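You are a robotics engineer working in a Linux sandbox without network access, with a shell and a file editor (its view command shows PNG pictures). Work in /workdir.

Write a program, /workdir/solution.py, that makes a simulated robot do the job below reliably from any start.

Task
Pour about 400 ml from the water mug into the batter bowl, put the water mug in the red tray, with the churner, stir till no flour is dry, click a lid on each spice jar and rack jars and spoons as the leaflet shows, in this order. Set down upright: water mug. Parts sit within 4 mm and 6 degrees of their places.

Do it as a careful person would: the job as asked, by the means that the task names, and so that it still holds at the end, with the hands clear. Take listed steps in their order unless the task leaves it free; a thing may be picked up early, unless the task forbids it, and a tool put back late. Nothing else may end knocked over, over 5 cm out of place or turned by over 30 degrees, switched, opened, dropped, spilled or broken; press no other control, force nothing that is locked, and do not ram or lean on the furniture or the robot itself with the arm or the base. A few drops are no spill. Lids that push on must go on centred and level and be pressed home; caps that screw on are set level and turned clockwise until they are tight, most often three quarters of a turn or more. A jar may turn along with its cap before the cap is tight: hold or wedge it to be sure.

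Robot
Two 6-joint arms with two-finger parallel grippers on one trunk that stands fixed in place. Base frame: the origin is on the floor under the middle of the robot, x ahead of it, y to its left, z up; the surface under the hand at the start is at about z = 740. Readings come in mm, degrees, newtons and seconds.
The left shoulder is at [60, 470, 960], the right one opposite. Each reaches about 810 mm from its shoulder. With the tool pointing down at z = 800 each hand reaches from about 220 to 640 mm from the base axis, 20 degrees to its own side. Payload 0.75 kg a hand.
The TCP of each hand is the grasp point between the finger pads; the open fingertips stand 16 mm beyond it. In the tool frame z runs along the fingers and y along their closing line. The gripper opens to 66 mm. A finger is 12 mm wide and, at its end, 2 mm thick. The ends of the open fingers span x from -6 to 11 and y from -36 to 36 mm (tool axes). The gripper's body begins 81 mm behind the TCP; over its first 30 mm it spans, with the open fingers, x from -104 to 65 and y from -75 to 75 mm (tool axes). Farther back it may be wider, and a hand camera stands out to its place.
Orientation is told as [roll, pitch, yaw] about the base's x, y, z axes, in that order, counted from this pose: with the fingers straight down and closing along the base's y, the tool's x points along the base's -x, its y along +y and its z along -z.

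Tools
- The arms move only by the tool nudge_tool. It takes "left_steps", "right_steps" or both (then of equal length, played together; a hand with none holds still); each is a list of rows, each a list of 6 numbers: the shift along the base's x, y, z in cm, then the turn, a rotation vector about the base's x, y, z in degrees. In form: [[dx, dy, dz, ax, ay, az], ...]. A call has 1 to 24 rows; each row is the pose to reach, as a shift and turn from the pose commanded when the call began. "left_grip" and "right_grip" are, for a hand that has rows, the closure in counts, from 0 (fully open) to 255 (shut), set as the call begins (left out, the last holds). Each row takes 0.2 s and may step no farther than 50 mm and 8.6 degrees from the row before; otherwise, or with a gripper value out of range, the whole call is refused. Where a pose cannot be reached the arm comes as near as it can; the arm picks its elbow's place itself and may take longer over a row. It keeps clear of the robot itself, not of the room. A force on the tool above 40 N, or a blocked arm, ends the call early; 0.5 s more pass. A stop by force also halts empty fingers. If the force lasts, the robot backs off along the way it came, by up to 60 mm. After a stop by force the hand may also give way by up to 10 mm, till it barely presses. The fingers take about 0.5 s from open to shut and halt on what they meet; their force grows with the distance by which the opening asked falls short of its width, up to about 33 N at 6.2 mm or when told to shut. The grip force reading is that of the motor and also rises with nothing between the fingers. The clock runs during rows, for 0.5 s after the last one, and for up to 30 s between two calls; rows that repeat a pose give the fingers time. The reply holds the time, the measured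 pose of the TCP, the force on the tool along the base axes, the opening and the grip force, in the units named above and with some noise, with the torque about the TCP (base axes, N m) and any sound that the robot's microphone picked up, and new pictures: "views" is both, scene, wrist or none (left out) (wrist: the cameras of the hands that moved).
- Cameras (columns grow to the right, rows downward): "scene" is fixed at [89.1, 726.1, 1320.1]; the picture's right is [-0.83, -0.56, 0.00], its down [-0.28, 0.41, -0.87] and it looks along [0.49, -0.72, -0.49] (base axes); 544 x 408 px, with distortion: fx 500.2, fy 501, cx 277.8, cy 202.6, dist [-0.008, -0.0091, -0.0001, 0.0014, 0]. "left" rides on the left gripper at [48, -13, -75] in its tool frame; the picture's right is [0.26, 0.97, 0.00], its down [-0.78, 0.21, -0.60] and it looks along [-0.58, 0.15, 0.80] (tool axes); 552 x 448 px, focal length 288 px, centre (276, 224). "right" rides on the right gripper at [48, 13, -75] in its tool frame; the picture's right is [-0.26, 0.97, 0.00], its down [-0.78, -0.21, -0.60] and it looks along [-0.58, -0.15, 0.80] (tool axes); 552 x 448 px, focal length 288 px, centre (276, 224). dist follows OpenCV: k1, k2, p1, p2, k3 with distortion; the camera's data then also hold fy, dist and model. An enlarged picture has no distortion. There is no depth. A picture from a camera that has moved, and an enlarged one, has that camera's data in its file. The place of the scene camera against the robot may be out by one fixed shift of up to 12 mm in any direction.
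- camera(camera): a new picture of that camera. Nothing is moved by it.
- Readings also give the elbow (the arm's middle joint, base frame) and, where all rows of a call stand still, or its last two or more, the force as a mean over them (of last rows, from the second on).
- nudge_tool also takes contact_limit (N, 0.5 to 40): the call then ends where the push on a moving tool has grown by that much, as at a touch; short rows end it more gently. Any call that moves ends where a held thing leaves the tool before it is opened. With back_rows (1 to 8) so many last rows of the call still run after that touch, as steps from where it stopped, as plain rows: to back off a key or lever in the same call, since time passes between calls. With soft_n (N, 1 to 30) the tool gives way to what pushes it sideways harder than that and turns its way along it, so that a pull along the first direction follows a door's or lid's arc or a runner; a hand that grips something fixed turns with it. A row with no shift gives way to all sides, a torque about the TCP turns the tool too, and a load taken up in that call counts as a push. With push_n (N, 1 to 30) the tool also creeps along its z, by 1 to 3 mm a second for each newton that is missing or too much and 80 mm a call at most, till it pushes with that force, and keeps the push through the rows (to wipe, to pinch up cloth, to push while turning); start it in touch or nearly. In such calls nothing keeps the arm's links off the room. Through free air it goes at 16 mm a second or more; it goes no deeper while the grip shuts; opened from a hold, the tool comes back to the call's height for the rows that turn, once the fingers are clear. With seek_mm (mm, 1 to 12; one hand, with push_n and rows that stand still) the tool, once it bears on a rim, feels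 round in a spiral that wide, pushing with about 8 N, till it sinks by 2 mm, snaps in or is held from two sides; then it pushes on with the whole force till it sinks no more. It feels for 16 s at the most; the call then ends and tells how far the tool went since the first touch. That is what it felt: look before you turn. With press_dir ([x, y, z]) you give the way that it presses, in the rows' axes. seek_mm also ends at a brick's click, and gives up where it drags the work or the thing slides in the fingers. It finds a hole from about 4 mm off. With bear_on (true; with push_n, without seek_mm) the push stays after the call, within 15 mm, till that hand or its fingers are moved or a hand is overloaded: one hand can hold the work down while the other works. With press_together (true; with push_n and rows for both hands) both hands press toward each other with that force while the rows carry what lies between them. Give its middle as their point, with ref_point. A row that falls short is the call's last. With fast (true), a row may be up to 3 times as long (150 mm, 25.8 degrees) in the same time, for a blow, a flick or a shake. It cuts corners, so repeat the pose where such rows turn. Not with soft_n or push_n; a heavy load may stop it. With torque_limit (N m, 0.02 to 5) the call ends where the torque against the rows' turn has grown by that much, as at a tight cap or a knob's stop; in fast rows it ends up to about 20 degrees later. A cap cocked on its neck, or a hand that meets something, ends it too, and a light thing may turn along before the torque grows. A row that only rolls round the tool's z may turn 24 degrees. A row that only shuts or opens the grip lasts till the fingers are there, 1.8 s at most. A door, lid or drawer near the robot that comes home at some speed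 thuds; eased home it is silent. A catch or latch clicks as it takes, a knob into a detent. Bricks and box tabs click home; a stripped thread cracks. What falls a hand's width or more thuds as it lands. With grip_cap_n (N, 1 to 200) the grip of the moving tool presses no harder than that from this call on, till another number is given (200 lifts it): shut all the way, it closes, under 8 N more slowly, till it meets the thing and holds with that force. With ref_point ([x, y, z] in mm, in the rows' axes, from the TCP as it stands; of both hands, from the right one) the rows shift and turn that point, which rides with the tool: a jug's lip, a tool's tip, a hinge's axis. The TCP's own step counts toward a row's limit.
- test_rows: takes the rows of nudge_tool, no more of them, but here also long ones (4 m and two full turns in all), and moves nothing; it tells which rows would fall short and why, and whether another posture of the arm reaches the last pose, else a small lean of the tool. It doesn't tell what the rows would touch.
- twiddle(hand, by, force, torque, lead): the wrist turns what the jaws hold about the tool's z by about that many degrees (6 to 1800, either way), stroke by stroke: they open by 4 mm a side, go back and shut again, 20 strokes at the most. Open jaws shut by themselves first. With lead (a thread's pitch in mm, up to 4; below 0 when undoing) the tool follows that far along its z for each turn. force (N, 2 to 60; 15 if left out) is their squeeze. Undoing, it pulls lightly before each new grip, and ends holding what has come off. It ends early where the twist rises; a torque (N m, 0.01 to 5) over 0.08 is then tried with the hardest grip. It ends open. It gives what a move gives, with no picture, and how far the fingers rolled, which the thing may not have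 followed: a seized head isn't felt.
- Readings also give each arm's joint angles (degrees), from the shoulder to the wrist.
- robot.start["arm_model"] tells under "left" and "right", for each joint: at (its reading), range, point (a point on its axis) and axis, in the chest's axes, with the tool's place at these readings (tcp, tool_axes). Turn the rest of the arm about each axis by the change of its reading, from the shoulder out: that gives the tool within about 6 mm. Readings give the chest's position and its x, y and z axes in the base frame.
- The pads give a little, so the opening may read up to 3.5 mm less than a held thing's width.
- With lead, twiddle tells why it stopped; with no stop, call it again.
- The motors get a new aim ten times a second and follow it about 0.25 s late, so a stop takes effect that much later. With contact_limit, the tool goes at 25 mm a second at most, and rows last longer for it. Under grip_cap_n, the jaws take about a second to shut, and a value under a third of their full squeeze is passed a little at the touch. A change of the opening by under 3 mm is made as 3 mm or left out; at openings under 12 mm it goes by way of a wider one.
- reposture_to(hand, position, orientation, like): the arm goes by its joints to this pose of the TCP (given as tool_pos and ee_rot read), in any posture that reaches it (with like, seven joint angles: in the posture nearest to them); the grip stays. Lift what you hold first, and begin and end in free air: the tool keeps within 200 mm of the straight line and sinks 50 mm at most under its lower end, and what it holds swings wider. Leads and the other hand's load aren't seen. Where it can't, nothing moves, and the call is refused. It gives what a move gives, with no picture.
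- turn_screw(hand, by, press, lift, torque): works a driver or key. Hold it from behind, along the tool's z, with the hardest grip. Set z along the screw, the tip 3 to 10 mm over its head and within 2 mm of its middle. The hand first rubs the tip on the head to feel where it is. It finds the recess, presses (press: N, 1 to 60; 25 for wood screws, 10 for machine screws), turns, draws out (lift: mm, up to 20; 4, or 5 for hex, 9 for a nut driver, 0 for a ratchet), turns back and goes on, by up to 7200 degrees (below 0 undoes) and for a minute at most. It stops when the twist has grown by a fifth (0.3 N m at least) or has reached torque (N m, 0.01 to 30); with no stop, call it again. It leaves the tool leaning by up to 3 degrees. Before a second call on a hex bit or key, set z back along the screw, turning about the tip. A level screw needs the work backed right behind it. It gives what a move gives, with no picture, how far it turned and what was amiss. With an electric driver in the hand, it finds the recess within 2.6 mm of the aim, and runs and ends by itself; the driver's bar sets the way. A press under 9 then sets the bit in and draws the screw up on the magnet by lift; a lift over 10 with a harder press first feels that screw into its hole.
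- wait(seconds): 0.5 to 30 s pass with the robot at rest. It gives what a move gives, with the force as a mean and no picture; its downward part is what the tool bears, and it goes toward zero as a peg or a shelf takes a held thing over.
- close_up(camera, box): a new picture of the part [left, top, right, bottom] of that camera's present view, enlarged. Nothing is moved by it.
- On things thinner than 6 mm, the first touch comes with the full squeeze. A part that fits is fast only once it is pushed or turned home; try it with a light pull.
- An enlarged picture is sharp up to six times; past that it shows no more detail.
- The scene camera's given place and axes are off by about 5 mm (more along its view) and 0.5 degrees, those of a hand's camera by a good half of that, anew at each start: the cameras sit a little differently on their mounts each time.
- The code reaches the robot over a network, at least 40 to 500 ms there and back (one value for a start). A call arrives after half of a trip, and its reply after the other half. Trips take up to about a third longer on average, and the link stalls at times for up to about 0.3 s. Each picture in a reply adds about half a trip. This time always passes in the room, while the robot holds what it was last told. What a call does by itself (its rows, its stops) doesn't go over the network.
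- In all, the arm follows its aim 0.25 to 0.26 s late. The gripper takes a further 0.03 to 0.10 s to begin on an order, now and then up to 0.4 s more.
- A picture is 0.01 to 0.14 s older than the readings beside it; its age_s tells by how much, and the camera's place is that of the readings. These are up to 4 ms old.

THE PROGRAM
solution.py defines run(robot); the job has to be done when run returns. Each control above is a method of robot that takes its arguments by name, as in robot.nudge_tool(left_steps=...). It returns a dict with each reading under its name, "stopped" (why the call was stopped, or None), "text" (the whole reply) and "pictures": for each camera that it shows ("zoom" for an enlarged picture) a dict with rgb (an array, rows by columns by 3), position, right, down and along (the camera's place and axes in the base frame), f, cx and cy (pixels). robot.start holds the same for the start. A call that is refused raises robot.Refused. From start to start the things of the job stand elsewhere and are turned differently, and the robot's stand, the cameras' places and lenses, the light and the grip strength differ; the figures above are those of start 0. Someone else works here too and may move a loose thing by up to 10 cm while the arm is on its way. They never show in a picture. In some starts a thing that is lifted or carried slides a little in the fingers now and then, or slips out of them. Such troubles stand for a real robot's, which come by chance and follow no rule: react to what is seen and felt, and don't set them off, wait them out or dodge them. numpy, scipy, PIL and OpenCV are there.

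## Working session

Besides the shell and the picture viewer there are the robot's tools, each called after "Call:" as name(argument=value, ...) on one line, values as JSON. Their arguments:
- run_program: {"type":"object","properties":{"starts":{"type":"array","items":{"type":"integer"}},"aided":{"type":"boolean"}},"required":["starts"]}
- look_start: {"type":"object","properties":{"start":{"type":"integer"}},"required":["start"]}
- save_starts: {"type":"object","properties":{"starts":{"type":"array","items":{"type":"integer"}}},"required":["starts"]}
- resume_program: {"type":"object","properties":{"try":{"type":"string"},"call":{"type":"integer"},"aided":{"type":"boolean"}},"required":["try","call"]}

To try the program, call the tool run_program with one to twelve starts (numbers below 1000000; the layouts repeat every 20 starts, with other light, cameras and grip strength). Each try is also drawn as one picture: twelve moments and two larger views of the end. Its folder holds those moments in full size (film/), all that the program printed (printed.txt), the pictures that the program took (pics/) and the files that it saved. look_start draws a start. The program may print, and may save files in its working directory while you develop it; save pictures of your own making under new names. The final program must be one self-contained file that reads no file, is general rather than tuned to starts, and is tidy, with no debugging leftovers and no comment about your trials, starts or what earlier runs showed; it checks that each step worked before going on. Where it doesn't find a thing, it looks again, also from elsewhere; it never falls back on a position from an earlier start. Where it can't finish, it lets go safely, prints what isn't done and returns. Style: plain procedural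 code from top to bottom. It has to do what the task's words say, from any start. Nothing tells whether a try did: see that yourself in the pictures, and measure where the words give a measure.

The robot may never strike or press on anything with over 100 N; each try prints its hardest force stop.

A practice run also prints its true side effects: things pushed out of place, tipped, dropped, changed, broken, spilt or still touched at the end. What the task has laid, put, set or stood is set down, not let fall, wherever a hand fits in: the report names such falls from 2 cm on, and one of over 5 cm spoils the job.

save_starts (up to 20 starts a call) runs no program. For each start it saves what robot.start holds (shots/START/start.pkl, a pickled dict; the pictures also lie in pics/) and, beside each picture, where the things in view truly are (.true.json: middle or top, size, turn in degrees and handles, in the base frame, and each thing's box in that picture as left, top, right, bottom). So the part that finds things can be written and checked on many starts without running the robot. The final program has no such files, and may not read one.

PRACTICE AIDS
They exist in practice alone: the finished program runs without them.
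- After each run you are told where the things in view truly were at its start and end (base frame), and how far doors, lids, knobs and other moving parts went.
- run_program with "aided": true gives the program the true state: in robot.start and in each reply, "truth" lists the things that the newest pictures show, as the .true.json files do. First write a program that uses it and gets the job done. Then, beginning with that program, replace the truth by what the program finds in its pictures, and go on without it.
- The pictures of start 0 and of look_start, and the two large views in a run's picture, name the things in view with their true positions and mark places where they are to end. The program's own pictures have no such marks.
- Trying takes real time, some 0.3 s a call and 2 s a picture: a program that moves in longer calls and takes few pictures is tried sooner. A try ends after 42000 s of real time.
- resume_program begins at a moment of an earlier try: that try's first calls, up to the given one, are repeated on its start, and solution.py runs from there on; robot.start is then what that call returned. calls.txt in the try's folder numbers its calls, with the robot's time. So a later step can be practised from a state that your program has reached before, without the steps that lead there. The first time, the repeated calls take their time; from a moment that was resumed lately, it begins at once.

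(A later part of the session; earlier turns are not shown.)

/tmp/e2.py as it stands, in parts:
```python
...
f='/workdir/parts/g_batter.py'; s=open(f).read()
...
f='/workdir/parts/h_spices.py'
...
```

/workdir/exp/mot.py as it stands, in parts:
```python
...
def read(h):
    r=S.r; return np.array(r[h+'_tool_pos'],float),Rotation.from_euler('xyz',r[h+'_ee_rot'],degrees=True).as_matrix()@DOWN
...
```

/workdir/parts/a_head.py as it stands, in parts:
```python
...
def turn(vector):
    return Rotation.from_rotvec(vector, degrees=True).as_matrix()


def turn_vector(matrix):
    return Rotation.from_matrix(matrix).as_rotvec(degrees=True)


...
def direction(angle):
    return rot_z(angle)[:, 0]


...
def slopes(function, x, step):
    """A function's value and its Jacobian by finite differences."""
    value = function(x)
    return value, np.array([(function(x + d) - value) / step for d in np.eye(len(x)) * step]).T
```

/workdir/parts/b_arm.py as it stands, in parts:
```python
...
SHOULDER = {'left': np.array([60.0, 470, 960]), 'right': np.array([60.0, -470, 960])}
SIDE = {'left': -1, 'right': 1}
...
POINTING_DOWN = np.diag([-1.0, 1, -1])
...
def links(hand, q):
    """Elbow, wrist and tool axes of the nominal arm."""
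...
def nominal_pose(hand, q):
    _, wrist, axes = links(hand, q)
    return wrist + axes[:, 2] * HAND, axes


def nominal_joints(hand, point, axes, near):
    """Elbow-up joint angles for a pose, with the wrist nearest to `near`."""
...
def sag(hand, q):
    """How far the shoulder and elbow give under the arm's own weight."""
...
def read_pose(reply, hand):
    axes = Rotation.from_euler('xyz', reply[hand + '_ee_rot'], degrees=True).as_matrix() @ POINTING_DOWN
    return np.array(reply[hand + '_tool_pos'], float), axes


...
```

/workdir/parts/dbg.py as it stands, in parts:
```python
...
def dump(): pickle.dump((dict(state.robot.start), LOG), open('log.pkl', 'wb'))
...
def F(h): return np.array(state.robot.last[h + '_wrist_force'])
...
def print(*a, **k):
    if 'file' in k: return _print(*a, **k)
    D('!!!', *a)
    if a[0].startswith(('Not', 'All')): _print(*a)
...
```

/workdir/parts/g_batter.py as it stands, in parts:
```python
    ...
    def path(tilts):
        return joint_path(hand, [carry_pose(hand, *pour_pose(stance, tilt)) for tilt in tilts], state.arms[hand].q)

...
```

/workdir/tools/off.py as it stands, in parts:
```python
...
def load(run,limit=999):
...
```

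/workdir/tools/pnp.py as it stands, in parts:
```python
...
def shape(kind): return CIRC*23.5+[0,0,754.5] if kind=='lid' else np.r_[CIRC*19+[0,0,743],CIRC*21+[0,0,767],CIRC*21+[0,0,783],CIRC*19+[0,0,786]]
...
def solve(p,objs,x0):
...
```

```bash
cd /workdir; cat > /tmp/lag.py <<'E'
exec(open('/workdir/tools/full.py').read())
import re
np.set_printoptions(precision=2,suppress=True,linewidth=220)
def calls(f):
    st,log=pickle.load(open(f+'/log.pkl','rb')); aim={}; Q={}; bad={h:0 for h in SIDE}; out=[]
    L=open(f+'/dbg.txt',errors='ignore').read(); kind={}
    for m in re.finditer(r'\[(\d+)\]\s+(probe|lower|bear|settle|gap)',L): kind[int(m.group(1))]=m.group(2)
    for i,(n,k,r) in enumerate(log):
        if r is None: continue
        if n=='reposture_to':
            h=k['hand']; aim[h]=(np.array(k['position']),Rotation.from_euler('xyz',k['orientation'],degrees=True).as_matrix()@POINTING_DOWN); Q[h]=np.delete(r[h+'_joint angles'],2); bad[h]=0
        if n!='nudge_tool': continue
        h='left' if 'left_steps' in k else 'right'; p,R=aim[h]; q0=Q[h]; path=[nominal_joints(h,p,R,q0)]
        for row in np.array(k[h+'_steps']):
            now=(p+10*row[:3],turn(row[3:])@R); path.append(nominal_joints(h,*now,path[-1]))
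        aim[h]=now if not r['stopped'] else read_pose(r,h); q=np.delete(r[h+'_joint angles'],2); fine=nominal_joints(h,*read_pose(r,h),q); Q[h]=q=np.where(abs(fine-q)<.12,(fine+q)/2,q)
        if 'out of reach' in r['text'] or r['stopped']: bad[h]=1
        if not bad[h]: out.append(Record(i=i+1,h=h,path=np.array(path),q0=q0,q=q,lead=path[-1]-q+sag(h,q),fast=bool(k.get('fast')),pic='views' in k,kind=kind.get(i+1,''),F=np.array(r[h+'_wrist_force']),grip=h+'_grip' in k))
    return out
if __name__=='__main__':
    pickle.dump({f[-12:].strip('/'):calls(f) for f in sorted(glob.glob('/workdir/runs/02[68]_*'))},open('/tmp/lag.pkl','wb'))
E
python /tmp/lag.py; cat > /tmp/lag2.py <<'E'
import pickle,numpy as np
np.set_printoptions(precision=2,suppress=True,linewidth=220)
A=pickle.load(open('/tmp/lag.pkl','rb'))
for j in (1,2):
  print('joint',j+1,' classes: move(+/-) big-fast, big-slow, mid(1..6), small(.15..1); stuck range')
  for run,C in A.items():
    C=[c for c in C if c.h=='right' and c.kind not in('probe','lower','bear') and c.F[2]<9 and 20<c.q[1]<62 and abs(c.q[4])>10]
    s=run
    for sg in (1,-1):
        s+=' |'
        for name,test in (('F',lambda c,d,e:c.fast and e>2),('B',lambda c,d,e:not c.fast and e>2),('S',lambda c,d,e:.15<d<1.2 and len(c.path)<=4)):
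            v=[c.lead[j] for c in C if test(c,sg*(c.q[j]-c.q0[j]),sg*(c.path[-1,j]-c.path[max(-5,-len(c.path)),j])) and sg*(c.path[-1,j]-c.path[max(-4,-len(c.path)),j])>0]
            s+=' %s%3d %5.2f±%.2f'%(name,len(v),np.mean(v),np.std(v)) if len(v)>1 else ' '*16
    st=[c.lead[j] for c in C if abs(c.q[j]-c.q0[j])<.08 and len(c.path)<=4]
    print(s,'|',np.percentile(st,[3,97]))
E
python /tmp/lag2.py
```

```text
joint 2  classes: move(+/-) big-fast, big-slow, mid(1..6), small(.15..1); stuck range
026_start60 |                 B 74  1.04±0.36 S 57  1.09±0.30 |                 B 50 -0.89±0.22 S 19 -0.83±0.24 | [-1.15  1.52]
026_start61 |                 B 62  0.88±0.30 S 43  0.96±0.21 |                 B 52 -1.03±0.25 S 25 -1.04±0.25 | [-1.23  1.47]
026_start62 |                 B 83  1.04±0.26 S 69  1.04±0.25 |                 B 75 -0.90±0.18 S 15 -0.92±0.19 | [-1.04  1.57]
026_start63 |                 B 96  0.85±0.24 S 92  0.90±0.26 |                 B 98 -1.10±0.27 S 39 -1.14±0.26 | [-1.53  1.4 ]
026_start66 |                 B 77  1.04±0.29 S 62  1.06±0.28 |                 B 64 -0.99±0.25 S 22 -1.11±0.30 | [-1.29  1.57]
026_start69 |                 B 69  1.00±0.23 S 43  0.98±0.17 |                 B 58 -0.90±0.26 S 20 -0.93±0.29 | [-1.31  1.25]
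026_start71 |                 B 64  1.07±0.35 S 54  1.09±0.32 |                 B 61 -0.82±0.23 S 18 -0.82±0.21 | [-0.99  1.59]
026_start72 |                 B 95  1.02±0.39 S107  1.08±0.36 |                 B 84 -0.95±0.31 S 45 -0.97±0.30 | [-1.33  1.6 ]
026_start75 |                 B 68  0.91±0.34 S 58  0.98±0.24 |                 B 61 -0.97±0.30 S 22 -1.14±0.33 | [-1.46  1.57]
026_start77 |                 B 63  0.80±0.26 S 57  0.81±0.21 |                 B 44 -1.12±0.26 S 21 -1.11±0.31 | [-1.45  1.36]
026_start78 |                 B 79  0.91±0.24 S 68  0.91±0.20 |                 B 63 -0.93±0.19 S 18 -0.92±0.19 | [-1.1   1.36]
026_start79 |                 B 65  0.85±0.26 S 61  0.86±0.23 |                 B 53 -0.99±0.20 S 21 -0.96±0.25 | [-1.29  1.41]
028_start100 | F 54  0.85±0.35 B 34  0.93±0.26 S 37  0.95±0.25 | F 14 -0.79±0.22 B 17 -1.17±0.32 S 14 -1.17±0.36 | [-1.49  1.16]
028_start101 | F 31  0.87±0.23 B 17  0.84±0.13 S 19  0.91±0.27 | F  5 -0.92±0.14 B  4 -1.22±0.17 S  7 -1.12±0.17 | [-1.27  0.96]
028_start102 | F 56  0.88±0.30 B 20  0.86±0.21 S 25  1.01±0.25 | F 12 -0.84±0.17 B  7 -1.01±0.20 S  5 -1.16±0.21 | [-1.15  1.15]
028_start103 | F 62  0.95±0.30 B 54  1.03±0.23 S 89  0.95±0.22 | F 46 -0.65±0.32 B 11 -0.59±0.36 S  6 -0.79±0.13 | [-0.98  1.43]
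028_start105 | F 36  0.81±0.36 B 16  0.83±0.17 S 24  0.89±0.20 | F  9 -0.91±0.24 B 11 -0.89±0.24 S  4 -0.67±0.36 | [-1.52  1.23]
028_start106 | F 42  0.94±0.31 B 22  0.88±0.22 S 19  0.95±0.25 | F 10 -0.91±0.32 B  8 -0.87±0.23 S  4 -0.89±0.16 | [-1.23  1.27]
028_start109 | F 37  0.98±0.20 B 17  0.96±0.23 S 12  1.02±0.23 | F 14 -0.77±0.13 B  3 -1.03±0.07                 | [-0.87  1.14]
028_start111 | F 44  0.85±0.46 B 26  0.80±0.23 S 30  0.94±0.27 | F 14 -0.74±0.37 B  7 -0.89±0.10 S 13 -0.96±0.21 | [-1.27  1.13]
028_start112 | F 34  0.96±0.32 B 22  0.88±0.26 S 22  1.00±0.30 | F  9 -0.88±0.21 B  7 -1.01±0.21 S  9 -0.85±0.17 | [-1.13  1.05]
028_start115 | F 57  0.96±0.31 B 25  0.87±0.22 S 24  0.87±0.26 | F 18 -0.84±0.23 B  8 -0.86±0.22 S  7 -0.79±0.29 | [-1.2   1.17]
028_start117 | F 53  0.87±0.35 B 31  0.95±0.31 S 36  1.04±0.31 | F 18 -0.77±0.15 B 21 -0.95±0.22 S 13 -1.05±0.24 | [-1.29  1.37]
028_start119 | F 39  0.94±0.38 B 28  1.16±0.29 S 35  1.11±0.26 | F 10 -0.81±0.18 B 14 -0.83±0.27 S 15 -0.86±0.26 | [-0.93  1.5 ]
joint 3  classes: move(+/-) big-fast, big-slow, mid(1..6), small(.15..1); stuck range
026_start60 |                 B 38 -0.06±0.36 S 35 -0.19±0.53 |                 B 63 -1.07±0.67 S 35 -1.04±0.49 | [-2.09  0.58]
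026_start61 |                 B 35  0.15±0.35 S 23  0.16±0.38 |                 B 46 -0.73±0.51 S 22 -0.67±0.36 | [-1.59  0.54]
026_start62 |                 B 59 -0.18±0.29 S 44 -0.27±0.34 |                 B 86 -1.15±0.58 S 23 -0.97±0.48 | [-2.12  0.25]
026_start63 |                 B 50  0.16±0.34 S 53  0.21±0.50 |                 B 64 -0.63±0.51 S 52 -0.58±0.44 | [-1.24  0.87]
026_start66 |                 B 44  0.00±0.36 S 32  0.27±0.38 |                 B 57 -1.01±0.49 S 26 -0.79±0.45 | [-1.31  0.73]
026_start69 |                 B 37  0.21±0.28 S 28  0.25±0.43 |                 B 53 -0.68±0.58 S 22 -0.57±0.34 | [-0.98  0.95]
026_start71 |                 B 47 -0.19±0.42 S 29 -0.20±0.42 |                 B 56 -1.18±0.59 S 26 -1.08±0.63 | [-1.69  0.27]
026_start72 |                 B 48  0.11±0.60 S 64 -0.05±0.55 |                 B 75 -1.08±0.70 S 50 -1.15±0.62 | [-2.11  0.73]
026_start75 |                 B 37 -0.06±0.47 S 44  0.02±0.44 |                 B 51 -0.75±0.74 S 34 -0.70±0.53 | [-1.21  0.42]
026_start77 |                 B 37  0.17±0.29 S 51  0.21±0.46 |                 B 46 -0.49±0.54 S 26 -0.46±0.38 | [-1.13  0.52]
026_start78 |                 B 46  0.08±0.25 S 29  0.07±0.29 |                 B 59 -0.88±0.43 S 31 -0.75±0.35 | [-1.09  0.46]
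026_start79 |                 B 40  0.19±0.36 S 34  0.12±0.34 |                 B 52 -0.77±0.54 S 26 -0.70±0.46 | [-1.1   0.47]
028_start100 | F 23  0.31±0.58 B  4  0.28±0.37 S 23  0.05±0.50 | F 31 -0.85±0.71 B 12 -0.75±0.36 S 19 -0.55±0.31 | [-0.98  0.39]
028_start101 | F 17  0.12±0.34                 S 11  0.11±0.17 | F 15 -0.63±0.53 B  3 -0.81±0.05 S  9 -0.38±0.24 | [-0.74  0.29]
028_start102 | F 26  0.01±0.39                 S 11  0.11±0.31 | F 37 -0.64±0.64 B 12 -0.66±0.30 S  8 -0.79±0.64 | [-1.2   0.36]
028_start103 | F 44 -0.21±0.44                 S 37 -0.28±0.43 | F 53 -1.08±0.67 B  9 -1.26±0.71 S 19 -1.06±0.49 | [-1.35  0.29]
028_start105 | F 22  0.07±0.44 B  2  0.87±0.11 S  6  0.25±0.46 | F 21 -0.26±0.64 B 10 -0.60±0.28 S 11 -0.78±0.13 | [-0.95  0.52]
028_start106 | F 22  0.19±0.47 B  2 -0.36±0.23 S 11  0.36±0.24 | F 25 -0.76±0.69 B  8 -0.67±0.34 S 14 -0.47±0.39 | [-0.82  0.77]
028_start109 | F 24  0.03±0.23                 S  6 -0.30±0.42 | F 16 -0.81±0.51 B  6 -0.73±0.22 S  7 -0.77±0.18 | [-0.88  0.34]
028_start111 | F 23 -0.12±0.53 B  3  0.01±0.35 S 22 -0.02±0.43 | F 29 -0.72±1.04 B  8 -0.59±0.14 S 22 -0.88±0.51 | [-0.87  0.27]
028_start112 | F 17  0.08±0.36 B  2 -0.20±0.26 S 11 -0.27±0.35 | F 22 -0.99±0.68 B 10 -0.88±0.29 S 12 -0.75±0.52 | [-1.17  0.32]
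028_start115 | F 36  0.09±0.44 B  3 -0.21±0.31 S 12 -0.01±0.21 | F 32 -0.78±0.58 B 12 -0.76±0.32 S 12 -0.71±0.43 | [-0.84  0.85]
028_start117 | F 26 -0.04±0.37 B  3  0.07±0.10 S 20  0.03±0.29 | F 38 -0.68±0.66 B 12 -0.73±0.38 S 16 -0.73±0.47 | [-1.09  0.53]
028_start119 | F 22  1.02±0.85 B  2  0.76±0.90 S 16  0.94±1.00 | F 21 -0.12±1.43 B  6 -0.14±0.93 S 12  0.18±0.92 | [-1.09  2.09]
```

```bash
cd /workdir; cat > /tmp/lag3.py <<'E'
exec(open('/workdir/tools/full.py').read())
np.set_printoptions(precision=2,suppress=True,linewidth=220)
A=pickle.load(open('/tmp/lag.pkl','rb'))
def data(C,j,h='right'):
    out=[]
    for c in C:
        if c.h!=h or c.kind in('probe','lower','bear') or c.F[2]>11 or abs(c.q[4])<10: continue
        p=c.path[:,j]; s=np.sign(c.lead[j]*0+ (p[-1]-p[max(-5,-len(p))]))
        # last monotonic stretch of the aim
        d=np.diff(p); d=d[abs(d)>1e-3]
        if not len(d): continue
        s=np.sign(d[-1]); k=len(d)
        while k>0 and np.sign(d[k-1])==s: k-=1
        run=abs(d[k:].sum())
        if (k>0 and run<3) or (k==0 and s*(c.q[j]-c.q0[j])<.15): continue
        out.append((s,c.lead[j]-sag(h,c.q)[j],c.q,c.i))
    return out
def torques(h,q):
    elbow, wrist, axes = links(h, q); e,w,t=[(p-SHOULDER[h])@direction(SIDE[h]*q[0])/1000 for p in (elbow,wrist,wrist+90*axes[:,2])]
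    return e,w-e,t-w
if __name__=='__main__':
  for j in (0,1,2,3,4,5):
    R=[]
    for run,C in A.items():
        d=data(C,j); s=np.array([x[0] for x in d]); y=np.array([x[1] for x in d]); q=np.array([x[2] for x in d]); T=np.array([torques('right',x) for x in q]); g=np.array([sag('right',x)[j] for x in q]); one=np.ones(len(s))
        def fit(X,y):
            w=one
            for _ in range(4):
                b=np.linalg.solve(X.T*w@X+1e-4*np.eye(X.shape[1]),X.T*w@y); r=y-X@b; w=1/(1+(r/.3)**2)
            return b,1.48*np.median(abs(r))
        G=g if j in(1,2) else T[:,2]
        m=[fit(np.c_[one,s],y+g),fit(np.c_[one,s,G],y),fit(np.c_[one,s,G,s*abs(G)],y),fit(np.c_[one,s,G,s*abs(G),q[:,j]/50],y),fit(np.c_[one,s,s*abs(G),T],y),fit(np.c_[one,s,s*abs(G),T,q[:,j]/50],y),fit(np.c_[one,s,s*abs(G),T,q/50],y)]
        R.append(np.r_[[x[1] for x in m],m[5][0]])
        if j in(2,) and run[-1] in '92': print(run,len(s),R[-1])
    R=np.array(R); print('joint',j+1,'rms',R[:,:7].mean(0),'coef mean',R[:,7:].mean(0),'sd',R[:,7:].std(0))
E
python /tmp/lag3.py
```

```text
joint 1 rms [0.12 0.12 0.12 0.12 0.12 0.12 0.11] coef mean [ 0.08  0.09  0.11  0.03 -0.25 -0.43 -0.02] sd [0.22 0.04 0.7  0.28 0.71 0.7  0.05]
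joint 2 rms [0.27 0.26 0.2  0.2  0.2  0.2  0.19] coef mean [-0.02  0.17  0.59 -2.99 -1.9  -1.66  0.06] sd [0.24 0.12 0.11 2.54 0.6  1.18 0.57]
026_start62 332 [ 0.39  0.34  0.33  0.32  0.33  0.31  0.31 -2.86  0.31  0.32  1.96  2.63 -1.81  0.7 ]
026_start69 249 [ 0.29  0.28  0.3   0.29  0.28  0.29  0.27  1.38  0.28  0.38 -1.78 -3.26 -1.66 -0.32]
026_start72 356 [ 0.46  0.43  0.42  0.43  0.42  0.4   0.4  -1.95  0.24  1.31  1.71  1.39 -6.43  0.49]
026_start79 238 [ 0.33  0.32  0.32  0.32  0.32  0.31  0.31  0.53  0.32  0.43 -0.77 -2.12 -0.97 -0.14]
028_start102 134 [ 0.39  0.38  0.37  0.37  0.36  0.35  0.34  0.91  0.14  1.39 -1.4  -3.03 -2.34 -0.2 ]
028_start109 112 [ 0.24  0.25  0.25  0.23  0.23  0.25  0.2  -0.6   0.34  0.   -0.33 -0.33 -0.57  0.14]
028_start112 145 [ 0.27  0.26  0.25  0.26  0.27  0.27  0.27  0.68  0.3   0.79 -1.26 -2.78 -0.36 -0.15]
028_start119 131 [  0.8    0.79   0.6    0.59   0.64   0.69   0.55  -3.1    0.16   1.26   6.63   2.57 -22.83   1.02]
joint 3 rms [0.36 0.36 0.35 0.34 0.34 0.34 0.32] coef mean [-0.68  0.32  0.35  0.4  -0.44 -2.65  0.17] sd [1.57 0.17 0.9  1.88 2.66 4.94 0.38]
joint 4 rms [0.19 0.19 0.19 0.17 0.18 0.17 0.17] coef mean [-0.06  0.06 -0.16 -0.03  0.33  0.21  0.28] sd [0.35 0.02 1.26 0.27 1.18 1.78 0.28]
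joint 5 rms [0.31 0.34 0.33 0.32 0.32 0.31 0.29] coef mean [-0.13  0.18 -0.06 -0.01 -1.35  4.01  0.28] sd [ 0.56  0.05  1.15  0.94  4.23 19.44  0.8 ]
joint 6 rms [0.25 0.25 0.24 0.24 0.23 0.23 0.22] coef mean [ 0.08  0.14 -0.59 -0.03 -0.15  0.27  0.01] sd [0.37 0.04 1.78 0.38 1.22 1.71 0.05]
```

```bash
cd /workdir; cat > /tmp/lag4.py <<'E'
src=open('/tmp/lag3.py').read().split("if __name__")[0]; exec(src)
def jinv(h,q):
    p,R=nominal_pose(h,q); J=slopes(lambda x:(lambda P:np.r_[P[0],turn_vector(P[1]@R.T)])(nominal_pose(h,x)),q,.01)[1]; return np.linalg.inv(J)
def rows(C,h):
    out=[]
    for j in range(6):
        for s,y,q,i in data(C,j,h):
            if abs(q[4])<15 or q[2]<30: continue
            out.append((j,s,y,q,i,jinv(h,q)[j],sag(h,q)[j],torques(h,q)))
    return out
RES=[]
for run,C in A.items():
    if run[-3:] in('119','105','106'): continue
    D=rows(C,'right'); j=np.array([d[0] for d in D]); s=np.array([d[1] for d in D]); y=np.array([d[2] for d in D]); Ji=np.array([d[5] for d in D]); g=np.array([d[6] for d in D]); T=np.array([d[7] for d in D]); q=np.array([d[3] for d in D])
    I=np.eye(6)[j]; base=np.c_[I*s[:,None],I[:,1]*s*g,I[:,1]*g,I[:,2]*g,I[:,4]*T[:,2]]
    def fit(X):
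        w=np.ones(len(y))
        for _ in range(5):
            b=np.linalg.solve(X.T*w@X+1e-3*np.eye(X.shape[1]),X.T*w@y); r=y-X@b; w=1/(1+(r/.25)**2)
        return b,np.array([1.48*np.median(abs(r[j==k])) for k in range(6)]),r
    a=fit(np.c_[base,I]); b=fit(np.c_[base,Ji]); c=fit(np.c_[base,Ji,I])
    print(run,a[1],b[1],c[1],b[0][10:]); RES.append(np.r_[b[0][:10],a[1],b[1],c[1]])
    if run=='026_start62': keep=(D,c[2])
print(np.mean(RES,0)[:10],np.std(RES,0)[:10]); print(np.mean(RES,0)[10:].reshape(3,6))
D,r=keep
for k in (2,4):
    x=sorted((d[4],round(e,2)) for d,e in zip(D,r) if d[0]==k); print([(int(a),float(b)) for a,b in x[100:150]])
E
python /tmp/lag4.py
```

```text
026_start60 [0.12 0.21 0.33 0.18 0.33 0.29] [0.15 0.21 0.33 0.19 0.33 0.29] [0.11 0.2  0.34 0.2  0.33 0.25] [ 1.31  0.1   0.53 -0.   -0.17 -0.26]
026_start61 [0.1  0.17 0.3  0.11 0.29 0.19] [0.1  0.17 0.3  0.14 0.29 0.17] [0.1  0.16 0.3  0.13 0.3  0.19] [ 0.39  0.68  0.17  0.09 -0.12 -0.04]
026_start62 [0.08 0.17 0.34 0.2  0.34 0.26] [0.1  0.17 0.29 0.2  0.32 0.24] [0.08 0.16 0.28 0.19 0.32 0.24] [ 1.06  0.62  0.44  0.1   0.   -0.1 ]
026_start63 [0.09 0.2  0.34 0.18 0.33 0.24] [0.1  0.2  0.35 0.19 0.32 0.24] [0.1  0.2  0.34 0.19 0.33 0.25] [ 0.35 -0.19  0.32  0.07 -0.07 -0.03]
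026_start66 [0.09 0.18 0.31 0.21 0.26 0.28] [0.09 0.16 0.3  0.22 0.25 0.28] [0.09 0.16 0.3  0.2  0.26 0.29] [ 0.5   0.19 -0.11  0.07  0.   -0.07]
026_start69 [0.09 0.18 0.27 0.18 0.28 0.29] [0.1  0.18 0.27 0.19 0.28 0.26] [0.1  0.18 0.29 0.2  0.27 0.27] [-0.33  0.62 -0.5   0.06 -0.05 -0.01]
026_start71 [0.09 0.18 0.34 0.19 0.28 0.24] [0.12 0.19 0.33 0.21 0.29 0.22] [0.09 0.17 0.34 0.19 0.28 0.22] [ 0.72  0.53  0.29  0.07 -0.06 -0.02]
026_start72 [0.12 0.28 0.45 0.21 0.35 0.24] [0.12 0.25 0.42 0.19 0.35 0.22] [0.12 0.26 0.42 0.19 0.34 0.21] [ 0.7   0.9   0.31  0.07 -0.09 -0.04]
026_start75 [0.1  0.22 0.34 0.18 0.3  0.23] [0.14 0.21 0.35 0.16 0.3  0.25] [0.11 0.21 0.33 0.17 0.29 0.25] [ 0.26 -0.01  0.09  0.07 -0.   -0.07]
026_start77 [0.11 0.18 0.26 0.25 0.25 0.24] [0.13 0.18 0.25 0.26 0.25 0.26] [0.11 0.17 0.26 0.25 0.24 0.26] [-0.11  0.2   0.01  0.03 -0.02  0.03]
026_start78 [0.09 0.14 0.24 0.16 0.24 0.23] [0.09 0.13 0.22 0.17 0.24 0.23] [0.09 0.13 0.22 0.17 0.24 0.21] [ 0.6   0.14  0.3   0.11 -0.03 -0.02]
026_start79 [0.1  0.22 0.33 0.25 0.27 0.25] [0.1  0.23 0.32 0.26 0.28 0.25] [0.1  0.22 0.32 0.24 0.28 0.26] [-0.1   0.47  0.26  0.07  0.01 -0.  ]
028_start100 [0.15 0.21 0.4  0.16 0.3  0.25] [0.16 0.22 0.4  0.2  0.29 0.25] [0.15 0.21 0.37 0.18 0.29 0.25] [-0.21 -0.5  -0.42 -0.08  0.06 -0.01]
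028_start101 [0.13 0.13 0.22 0.16 0.22 0.25] [0.12 0.14 0.19 0.15 0.21 0.24] [0.13 0.13 0.17 0.14 0.21 0.24] [ 0.06 -0.39 -0.32 -0.03 -0.02 -0.12]
028_start102 [0.14 0.2  0.38 0.21 0.28 0.24] [0.14 0.21 0.37 0.2  0.27 0.2 ] [0.14 0.22 0.39 0.22 0.27 0.19] [ 0.   -0.11 -0.57  0.02  0.07  0.02]
028_start103 [0.13 0.26 0.58 0.17 0.34 0.18] [0.14 0.27 0.59 0.17 0.33 0.23] [0.12 0.27 0.56 0.18 0.34 0.23] [ 2.34  1.56  0.21  0.15 -0.15  0.01]
028_start109 [0.16 0.15 0.25 0.17 0.27 0.23] [0.16 0.16 0.23 0.16 0.25 0.23] [0.15 0.16 0.21 0.16 0.27 0.2 ] [ 0.74  0.21 -0.03  0.03 -0.06 -0.03]
028_start111 [0.16 0.26 0.42 0.23 0.32 0.28] [0.16 0.26 0.41 0.22 0.32 0.24] [0.15 0.27 0.41 0.23 0.31 0.25] [ 0.47  0.56  0.62  0.12 -0.1  -0.05]
028_start112 [0.16 0.22 0.25 0.13 0.28 0.22] [0.13 0.22 0.3  0.13 0.26 0.2 ] [0.14 0.22 0.28 0.13 0.25 0.21] [ 0.37  0.24 -0.38  0.01  0.03  0.04]
028_start115 [0.15 0.22 0.35 0.2  0.28 0.25] [0.17 0.23 0.33 0.25 0.25 0.24] [0.15 0.23 0.34 0.25 0.23 0.28] [ 1.06  0.73 -0.07  0.11 -0.14  0.01]
028_start117 [0.12 0.22 0.38 0.19 0.3  0.23] [0.11 0.24 0.36 0.17 0.28 0.27] [0.11 0.22 0.37 0.19 0.29 0.26] [ 0.32  0.16  0.08  0.08 -0.05  0.01]
[ 0.1   0.22  0.38  0.07  0.19  0.13  0.56 -1.07 -2.   -1.83] [0.04 0.11 0.05 0.02 0.03 0.03 0.1  0.05 0.53 1.37]
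[[0.12 0.2  0.34 0.19 0.29 0.24]
 [0.12 0.2  0.33 0.19 0.28 0.24]
 [0.12 0.2  0.33 0.19 0.28 0.24]]
[(355, 0.3), (356, 0.22), (360, 0.28), (367, -0.09), (369, 0.14), (370, 1.01), (371, 0.73), (374, 0.65), (378, 0.11), (379, 0.25), (381, 0.01), (383, 0.3), (386, 0.19), (388, -0.11), (390, 0.25), (392, 0.35), (393, -0.36), (394, 0.13), (395, 0.18), (396, 0.2), (397, 0.15), (401, 0.08), (404, 0.12), (406, 1.09), (409, 0.65), (410, 0.47), (413, 0.48), (415, 0.98), (417, 0.29), (420, -0.37), (431, 0.26), (432, -0.07), (434, 0.31), (436, 0.52), (437, 0.23), (442, 0.53), (444, 0.83), (450, 0.35), (452, -0.31), (456, -0.1), (457, -0.24), (458, -0.2), (461, 0.12), (463, 0.98), (467, -0.2), (470, -0.39), (472, -0.14), (473, -0.22), (475, -0.24), (478, -0.04)]
[(350, 0.14), (351, 0.17), (354, -0.72), (355, -0.14), (356, -0.3), (357, -0.62), (360, -0.08), (361, 0.65), (367, 0.03), (369, -0.25), (370, -0.57), (371, -0.37), (374, -0.51), (375, -0.36), (376, 0.19), (378, -0.19), (379, -0.04), (381, 0.17), (383, -0.18), (386, 0.21), (388, 0.13), (390, -0.09), (392, -0.29), (393, 0.28), (394, -0.17), (395, -0.15), (396, -0.38), (397, -0.4), (399, -0.2), (400, -0.27), (401, -0.12), (404, -0.2), (406, -0.98), (409, -0.45), (410, -0.36), (411, -0.99), (413, -0.47), (415, -0.51), (417, -0.04), (420, 0.4), (431, -0.5), (432, 0.26), (434, -0.52), (435, -0.65), (437, -0.38), (438, 0.03), (442, -0.65), (443, -0.19), (444, -0.7), (450, -0.34)]
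```

```bash
cd /workdir; wc parts/*.py; cat parts/a_head.py parts/b_arm.py
```

```text
    75    208   1752 parts/a_head.py
   331   1868  14486 parts/b_arm.py
   179   1056   8626 parts/c_view.py
   466   3346  24294 parts/d_things.py
    81    788   6099 parts/dbg.py
   320   1864  14368 parts/e_plan.py
   387   2313  17358 parts/f_hands.py
   266   1525  11840 parts/g_batter.py
   293   1649  12545 parts/h_spices.py
    90    380   3298 parts/i_run.py
  2488  14997 114666 total
"""Pour, stir, close the spice jars and fill the rack.

Lengths are in mm and angles in degrees, in the robot's base frame.
"""
from itertools import islice, product
from types import SimpleNamespace as Record

import cv2
import numpy as np
from scipy.spatial.transform import Rotation

TABLE = 740.0
UP = np.array([0.0, 0.0, 1.0])

state = Record()


class Trouble(Exception):
    """A step did not work out."""


# ---------------------------------------------------------------- geometry

def rot_z(angle):
    c, s = np.cos(np.radians(angle)), np.sin(np.radians(angle))
    return np.array([[c, -s, 0], [s, c, 0], [0, 0, 1]])


def rot_y(angle):
    c, s = np.cos(np.radians(angle)), np.sin(np.radians(angle))
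    return np.array([[c, 0, s], [0, 1, 0], [-s, 0, c]])


def turn(vector):
    return Rotation.from_rotvec(vector, degrees=True).as_matrix()


def turn_vector(matrix):
    return Rotation.from_matrix(matrix).as_rotvec(degrees=True)


def heading(vector):
    return np.degrees(np.arctan2(vector[1], vector[0]))


def direction(angle):
    return rot_z(angle)[:, 0]


def wrap(angle, period=360):
    return (angle + period / 2) % period - period / 2


def length(vector):
    return np.linalg.norm(vector, axis=-1)


def unit(vector):
    return vector / np.maximum(length(vector), 1e-9)[..., None]


def at(place, height):
    """The point this high above the table over a place."""
    return np.array([place[0], place[1], TABLE + height])


def apart(a, b):
    return float(np.hypot(a[0] - b[0], a[1] - b[1]))


def slopes(function, x, step):
    """A function's value and its Jacobian by finite differences."""
    value = function(x)
    return value, np.array([(function(x + d) - value) / step for d in np.eye(len(x)) * step]).T


# -------------------------------------------------------------- kinematics

SHOULDER = {'left': np.array([60.0, 470, 960]), 'right': np.array([60.0, -470, 960])}
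SIDE = {'left': -1, 'right': 1}
OTHER = {'left': 'right', 'right': 'left'}
UPPER_ARM, ELBOW_BEND, FOREARM, HAND = 305.85, 11.227, 300.0, 199.8
JOINT_MIN = np.array([-170, -100, 19, -170, -100, -170])
JOINT_MAX = np.array([170, 68, 172, 170, 122, 170])
POINTING_DOWN = np.diag([-1.0, 1, -1])
FULL_GAP, FULL_SQUEEZE = 66.0, 200


def tool_axes(azimuth, tilt=0, roll=0):
    """Tool axes: tilted from straight down toward the azimuth, then rolled about the fingers."""
    return rot_z(azimuth) @ rot_y(-tilt) @ POINTING_DOWN @ rot_z(roll)


def links(hand, q):
    """Elbow, wrist and tool axes of the nominal arm."""
    waist = rot_z(SIDE[hand] * q[0])
    elbow = SHOULDER[hand] + waist @ rot_y(q[1] + ELBOW_BEND)[:, 2] * UPPER_ARM
    forearm = waist @ rot_y(q[1] + q[2])
    axes = forearm @ rot_z(SIDE[hand] * q[3]) @ rot_y(q[4]) @ rot_z(SIDE[hand] * q[5])
    return elbow, elbow + forearm[:, 2] * FOREARM, axes


def nominal_pose(hand, q):
    _, wrist, axes = links(hand, q)
    return wrist + axes[:, 2] * HAND, axes


def nominal_joints(hand, point, axes, near):
    """Elbow-up joint angles for a pose, with the wrist nearest to `near`."""
    side = SIDE[hand]
    wrist = point - axes[:, 2] * HAND - SHOULDER[hand]
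    bend = np.arccos(np.clip((wrist @ wrist - UPPER_ARM ** 2 - FOREARM ** 2) / (2 * UPPER_ARM * FOREARM), -1, 1))
    lift = np.degrees(np.arctan2(np.hypot(wrist[0], wrist[1]), wrist[2])
                      - np.arctan2(FOREARM * np.sin(bend), UPPER_ARM + FOREARM * np.cos(bend)))
    bend = np.degrees(bend)
    m = (rot_z(heading(wrist)) @ rot_y(lift + bend)).T @ axes
    choices = [np.array([side * heading(wrist), lift - ELBOW_BEND, bend + ELBOW_BEND,
                         side * heading(s * m[:, 2]), s * np.degrees(np.arccos(np.clip(m[2, 2], -1, 1))),
                         side * heading([-s * m[2, 0], s * m[2, 1]])]) for s in (1, -1)]
    return min(choices, key=lambda q: abs(q[3] - near[3]))


def tool_pose(hand, q=None, errors=None):
    """Where the tool truly is. The errors: joint offsets, shift and tilt of the arm's base."""
    arm = state.arms[hand]
    errors = arm.errors if errors is None else errors
    point, axes = nominal_pose(hand, (arm.q if q is None else q) + errors[:6])
    tilt = turn([errors[9], errors[10], 0])
    return SHOULDER[hand] + errors[6:9] + tilt @ (point - SHOULDER[hand]), tilt @ axes


def joints_for(hand, point, axes, near=np.zeros(6)):
    """The joint readings at which the tool truly has this pose."""
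    errors = state.arms[hand].errors
    back = turn([errors[9], errors[10], 0]).T
    point = SHOULDER[hand] + back @ (point - SHOULDER[hand] - errors[6:9])
    return nominal_joints(hand, point, back @ axes, near) - errors[:6]


def within_limits(q):
    return bool(np.all(q > JOINT_MIN) and np.all(q < JOINT_MAX))


def azimuth_to(hand, place):
    return heading(np.asarray(place)[:2] - SHOULDER[hand][:2])


def nearer_hand(place):
    return min(SIDE, key=lambda hand: apart(SHOULDER[hand], place))


# ------------------------------------------------------------------ motion

JOINT_PLAY = np.array([0.15, 0.8, 0.35, 0.17, 0.3, 0.17])
JOINT_STIFFNESS = np.array([2.0, 5.5, 5.5, 1.5, 1.9, 1.0])  # N m per degree
JOINT_STILL = np.array([0.03, 0.08, 0.05, 0.07, 0.07, 0.2])
BORNE = 12.0  # N: an upward force beyond this is more than friction
ROW_SHIFT, ROW_TURN = 47.0, 8.2  # the length of a plain row
MUG_SPEED, GENTLE, STEADY, BRISK = 0.3, 0.45, 0.8, 1.5


def sag(hand, q):
    """How far the shoulder and elbow give under the arm's own weight."""
    elbow, wrist, axes = links(hand, q)
    e, w, t = [(p - SHOULDER[hand]) @ direction(SIDE[hand] * q[0]) / 1000
               for p in (elbow, wrist, wrist + 90 * axes[:, 2])]
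    beyond_elbow = 7.8 * 0.55 * (w - e) + 7.4 * (t - e)
    return np.array([0, 0.15 * (beyond_elbow + (7.8 * 1.7 + 7.4) * e), 0.06 * beyond_elbow, 0, 0, 0])


def read_pose(reply, hand):
    axes = Rotation.from_euler('xyz', reply[hand + '_ee_rot'], degrees=True).as_matrix() @ POINTING_DOWN
    return np.array(reply[hand + '_tool_pos'], float), axes


def take_readings(reply):
    state.snaps += 'snap' in reply['text'].partition('heard')[2]
    for hand, arm in state.arms.items():
        arm.q = np.array(reply[hand + '_joint angles'], float)[[0, 1, 3, 4, 5, 6]]
        finer = nominal_joints(hand, *read_pose(reply, hand), arm.q)
        arm.q = np.where(abs(finer - arm.q) < 0.12, (finer + arm.q) / 2, arm.q)
        arm.gap = float(reply[hand + '_finger_gap'])
        arm.borne = reply[hand + '_wrist_force'][2] > BORNE
    return reply


def rows_between(pose, other):
    """How many plain rows it takes at least from one tool pose to another."""
    angle = np.degrees(np.arccos(np.clip((np.sum(pose[1] * other[1]) - 1) / 2, -1, 1)))
    return max(length(other[0] - pose[0]) / ROW_SHIFT, angle / ROW_TURN)


def in_steps(poses, longest):
    """The poses after the first, with more put in wherever a step is longer than so many plain rows."""
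    steps = []
    for pose, (point, axes) in zip(poses, poses[1:]):
        count = int(rows_between(pose, (point, axes)) / longest) + 1
        steps += [(pose[0] + t * (point - pose[0]), turn(t * turn_vector(axes @ pose[1].T)) @ pose[1])
                  for t in np.arange(1, count) / count] + [(point, axes)]
    return steps


def command(hand, aims, fast=False, picture=False):
    """Send joint aims as rows, along with any order for the fingers."""
    arm = state.arms[hand]
    finish(OTHER[hand])
    poses = in_steps([arm.aim] + [nominal_pose(hand, q) for q in aims], 2.8 if fast else 1)
    for first in range(0, len(poses), 24):
        (point, axes), part, options, arm.order = arm.aim, poses[first:first + 24], arm.order, {}
        options[hand + '_steps'] = [np.r_[(p - point) / 10, turn_vector(r @ axes.T)].tolist() for p, r in part]
        if fast:
            options['fast'] = True
        if picture and part[-1] is poses[-1]:
            options['views'] = 'wrist'
        try:
            reply = take_readings(state.robot.nudge_tool(**options))
        except state.robot.Refused as refusal:
            arm.asked = None
            raise Trouble('a move of the %s arm was refused: %s' % (hand, refusal))
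        arm.aim = read_pose(reply, hand) if reply['stopped'] else part[-1]
        arm.aim_q = nominal_joints(hand, *arm.aim, arm.q)
        arm.adrift = arm.adrift or bool(reply['stopped']) or 'out of reach' in reply['text']
        if reply['stopped']:
            arm.asked = None
            break
    return reply


def fix_aim(hand, point, axes):
    """Rows count from the last commanded pose, which a stop leaves unsure: command a known one."""
    arm = state.arms[hand]
    angles = Rotation.from_matrix(axes @ POINTING_DOWN).as_euler('xyz', degrees=True)
    try:
        take_readings(state.robot.reposture_to(hand=hand, position=point.tolist(), orientation=angles.tolist(),
                                               like=np.insert(arm.q, 2, 0).tolist()))
    except state.robot.Refused:
        return
    arm.aim, arm.aim_q = (point, axes), nominal_joints(hand, point, axes, arm.q)
    arm.lag, arm.adrift = np.array([-JOINT_PLAY, JOINT_PLAY]), False


def follow(hand, path, in_touch=False, since=None, fast=False, picture=False):
    """Run through joint readings, one a row, leading each joint by the lag it shows in its direction of travel.

    That direction is judged from the present readings, or from `since` where a move is made in steps.
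    """
    arm = state.arms[hand]
    finish(hand)
    for first in range(0, len(path), 23):
        start = anchor = arm.q if since is None else since
        aim, sense, aims = arm.aim_q, np.zeros(6), []
        for q in path[first:first + 23]:
            moves = abs(q - anchor) > JOINT_STILL
            sense = np.where(moves, np.sign(q - anchor), sense)
            anchor = np.where(moves, q, anchor)
            lead = np.where(sense > 0, arm.lag[1], arm.lag[0]) - sag(hand, q)
            aim = np.where(sense != 0, q + lead, aim)
            aims.append(aim)
        reply = command(hand, aims + [aim], fast, picture and first + 23 >= len(path))
        if reply['stopped']:
            raise Trouble('the %s arm was stopped: %s' % (hand, reply['stopped']))
        if not in_touch and not arm.borne:
            miss = np.clip(q - arm.q, -0.8, 0.8) * (sense != 0)
            weight = np.where(abs(q - start) > 1, 0.5, 0.7)
            arm.lag += weight * miss * np.array([np.where(sense < 0, 1, 0.4), np.where(sense > 0, 1, 0.4)])
            play = np.clip((arm.lag[1] - arm.lag[0]) / 2, 0.6 * JOINT_PLAY, 1.6 * JOINT_PLAY)
            arm.lag = arm.lag.mean(0) + [-play, play]
    return reply


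def carries(hand, kind):
    load = state.arms[hand].load
    return bool(load) and load.kind == kind


def pause(hand, rows):
    """Let the queued way stand still for so many rows."""
    arm = state.arms[hand]
    finish(OTHER[hand])
    arm.way = arm.way or [(0, arm.q, 0)]
    arm.way.append((arm.way[-1][0] + rows, arm.q, 0))


def queue(hand, path, speed):
    """Add joint readings to the way that an arm goes with its next call. Till then it counts as being at their end.

    The speed is in plain rows' lengths a row. The mug goes slowly and comes to rest after each piece.
    """
    arm = state.arms[hand]
    speed = min(speed, MUG_SPEED) if carries(hand, 'mug') else speed
    pause(hand, 0)
    for q in path:
        arm.way.append((arm.way[-1][0] + rows_between(nominal_pose(hand, arm.q), nominal_pose(hand, q)) / speed, q, speed))
        arm.q = q
    if carries(hand, 'mug'):
        finish(hand)


def finish(hand, picture=False):
    """Go the queued way in one go, easing in and out. Gives the reply, with a picture if asked."""
    arm = state.arms[hand]
    if not arm.way:
        return command(hand, [arm.aim_q], picture=picture) if picture else None
    (times, corners, speeds), arm.way = map(np.array, zip(*arm.way)), []
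    ramp = [0.2] * 5 if carries(hand, 'mug') else [0.7, 0.3]
    marks = np.r_[np.linspace(0, times[-1], 2 + int(times[-1] - 0.2))[1:], [times[-1]] * (len(ramp) - 1)]
    marks = np.convolve(marks, ramp)[:len(marks)]
    arm.q = corners[0]
    return follow(hand, np.array([np.interp(marks, times, column) for column in corners.T]).T, fast=speeds.max() > 1, picture=picture)


def swing(hand, goal, speed=STEADY):
    """Queue a move that is even in joint space."""
    queue(hand, np.linspace(state.arms[hand].q, goal, 7)[1:], speed)


def joint_path(hand, poses, near):
    """Joint readings for a run of tool poses, each next to the one before."""
    path = [near]
    for point, axes in poses:
        path.append(joints_for(hand, point, axes, path[-1]))
    return path[1:]


def slide(hand, point, axes, speed=STEADY):
    """Queue a move of the tool along a straight line, unless that would flip the wrist."""
    start, start_axes = tool_pose(hand)
    spin = turn_vector(axes @ start_axes.T)
    path = joint_path(hand, [(start + t * (point - start), turn(t * spin) @ start_axes) for t in (0.25, 0.5, 0.75, 1)],
                      state.arms[hand].q)
    if abs(path[-1][3]) > 100:
        swing(hand, joints_for(hand, point, axes), speed)
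    else:
        queue(hand, path, speed)


def step_to(hand, point, axes, in_touch=False, since=None):
    follow(hand, [joints_for(hand, point, axes, state.arms[hand].q)], in_touch, since)


def settle(hand, point, axes, across, height, offset=np.zeros(3), way=UP):
    """Correct until a point of the tool, given by its offset, is where this pose puts it.

    The miss is judged in height and across a line that rises along `way`. Sticky joints get more leeway.
    A tool that touches something just short of the pose stays a little higher.
    """
    arm = state.arms[hand]
    finish(hand)
    for leeway in (1, 1.15, 1.4, 1.7, 2, 2.3, 2.6):
        now, now_axes = tool_pose(hand)
        miss = now + now_axes @ offset - point - axes @ offset
        if arm.borne and miss[2] > 7:
            arm.adrift = True
            raise Trouble('something is under the %s hand' % hand)
        if arm.borne and miss[2] > -2:
            point = point + (max(miss[2], 0) + 1.2) * way
        elif length(miss - miss[2] * way) < leeway * across and abs(miss[2]) < leeway * height:
            break
        step_to(hand, point, axes)
    return point


def set_gap(hand, gap, squeeze=FULL_SQUEEZE):
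    """Order an opening of the fingers. They move as the next call begins."""
    arm = state.arms[hand]
    if arm.asked != (gap, squeeze):
        finish(OTHER[hand])
        finish(hand)
        arm.asked, arm.gap = (gap, squeeze), gap
        arm.order = {hand + '_grip': int(round(255 * (1 - np.clip(gap / FULL_GAP, 0, 1)))), 'grip_cap_n': squeeze}


def stand_still(hand, rows=1):
    """Give the fingers and the joints time to come to rest."""
    finish(hand)
    command(hand, [state.arms[hand].aim_q] * rows)


def bear_down(hand, point, axes, force):
    """Push straight down with the tool in touch at this pose, by aiming each joint beyond it, and ease off again."""
    arm = state.arms[hand]
    finish(hand)
    q = joints_for(hand, point, axes, arm.q)
    levers = slopes(lambda q: nominal_pose(hand, q)[0], q, 0.01)[1]
    give = np.degrees(levers.T @ (-force * UP)) / 1000 / JOINT_STIFFNESS
    rest, play = q - sag(hand, q) + arm.lag.mean(0), (arm.lag[1] - arm.lag[0]) / 2
    command(hand, [rest + t * give + np.clip(3 * t * give, -play, play) for t in (0.2, 0.6, 1, 1, 1, 0.1)])


def start_arms(robot):
    state.robot, state.snaps = robot, 0
    state.arms = {hand: Record(errors=np.zeros(17), lag=np.array([-JOINT_PLAY, JOINT_PLAY]), load=None, adrift=True,
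                               way=[], order={}, asked=None, table_colour=np.array([-0.19, -0.13, 5.0])) for hand in SIDE}
    take_readings(robot.start)
    for hand, arm in state.arms.items():
        point, axes = read_pose(robot.start, hand)
        arm.lens = robot.start['pictures'][hand]
        arm.mount = (axes.T @ (arm.lens['position'] - point), axes.T @ camera_axes(arm.lens))
        arm.aim, arm.aim_q = (point, axes), arm.q
        fix_aim(hand, point + 10 * UP, POINTING_DOWN)


def camera_axes(picture):
    u, _, v = np.linalg.svd(np.c_[picture['right'], picture['down'], picture['along']])
    return u @ v
```

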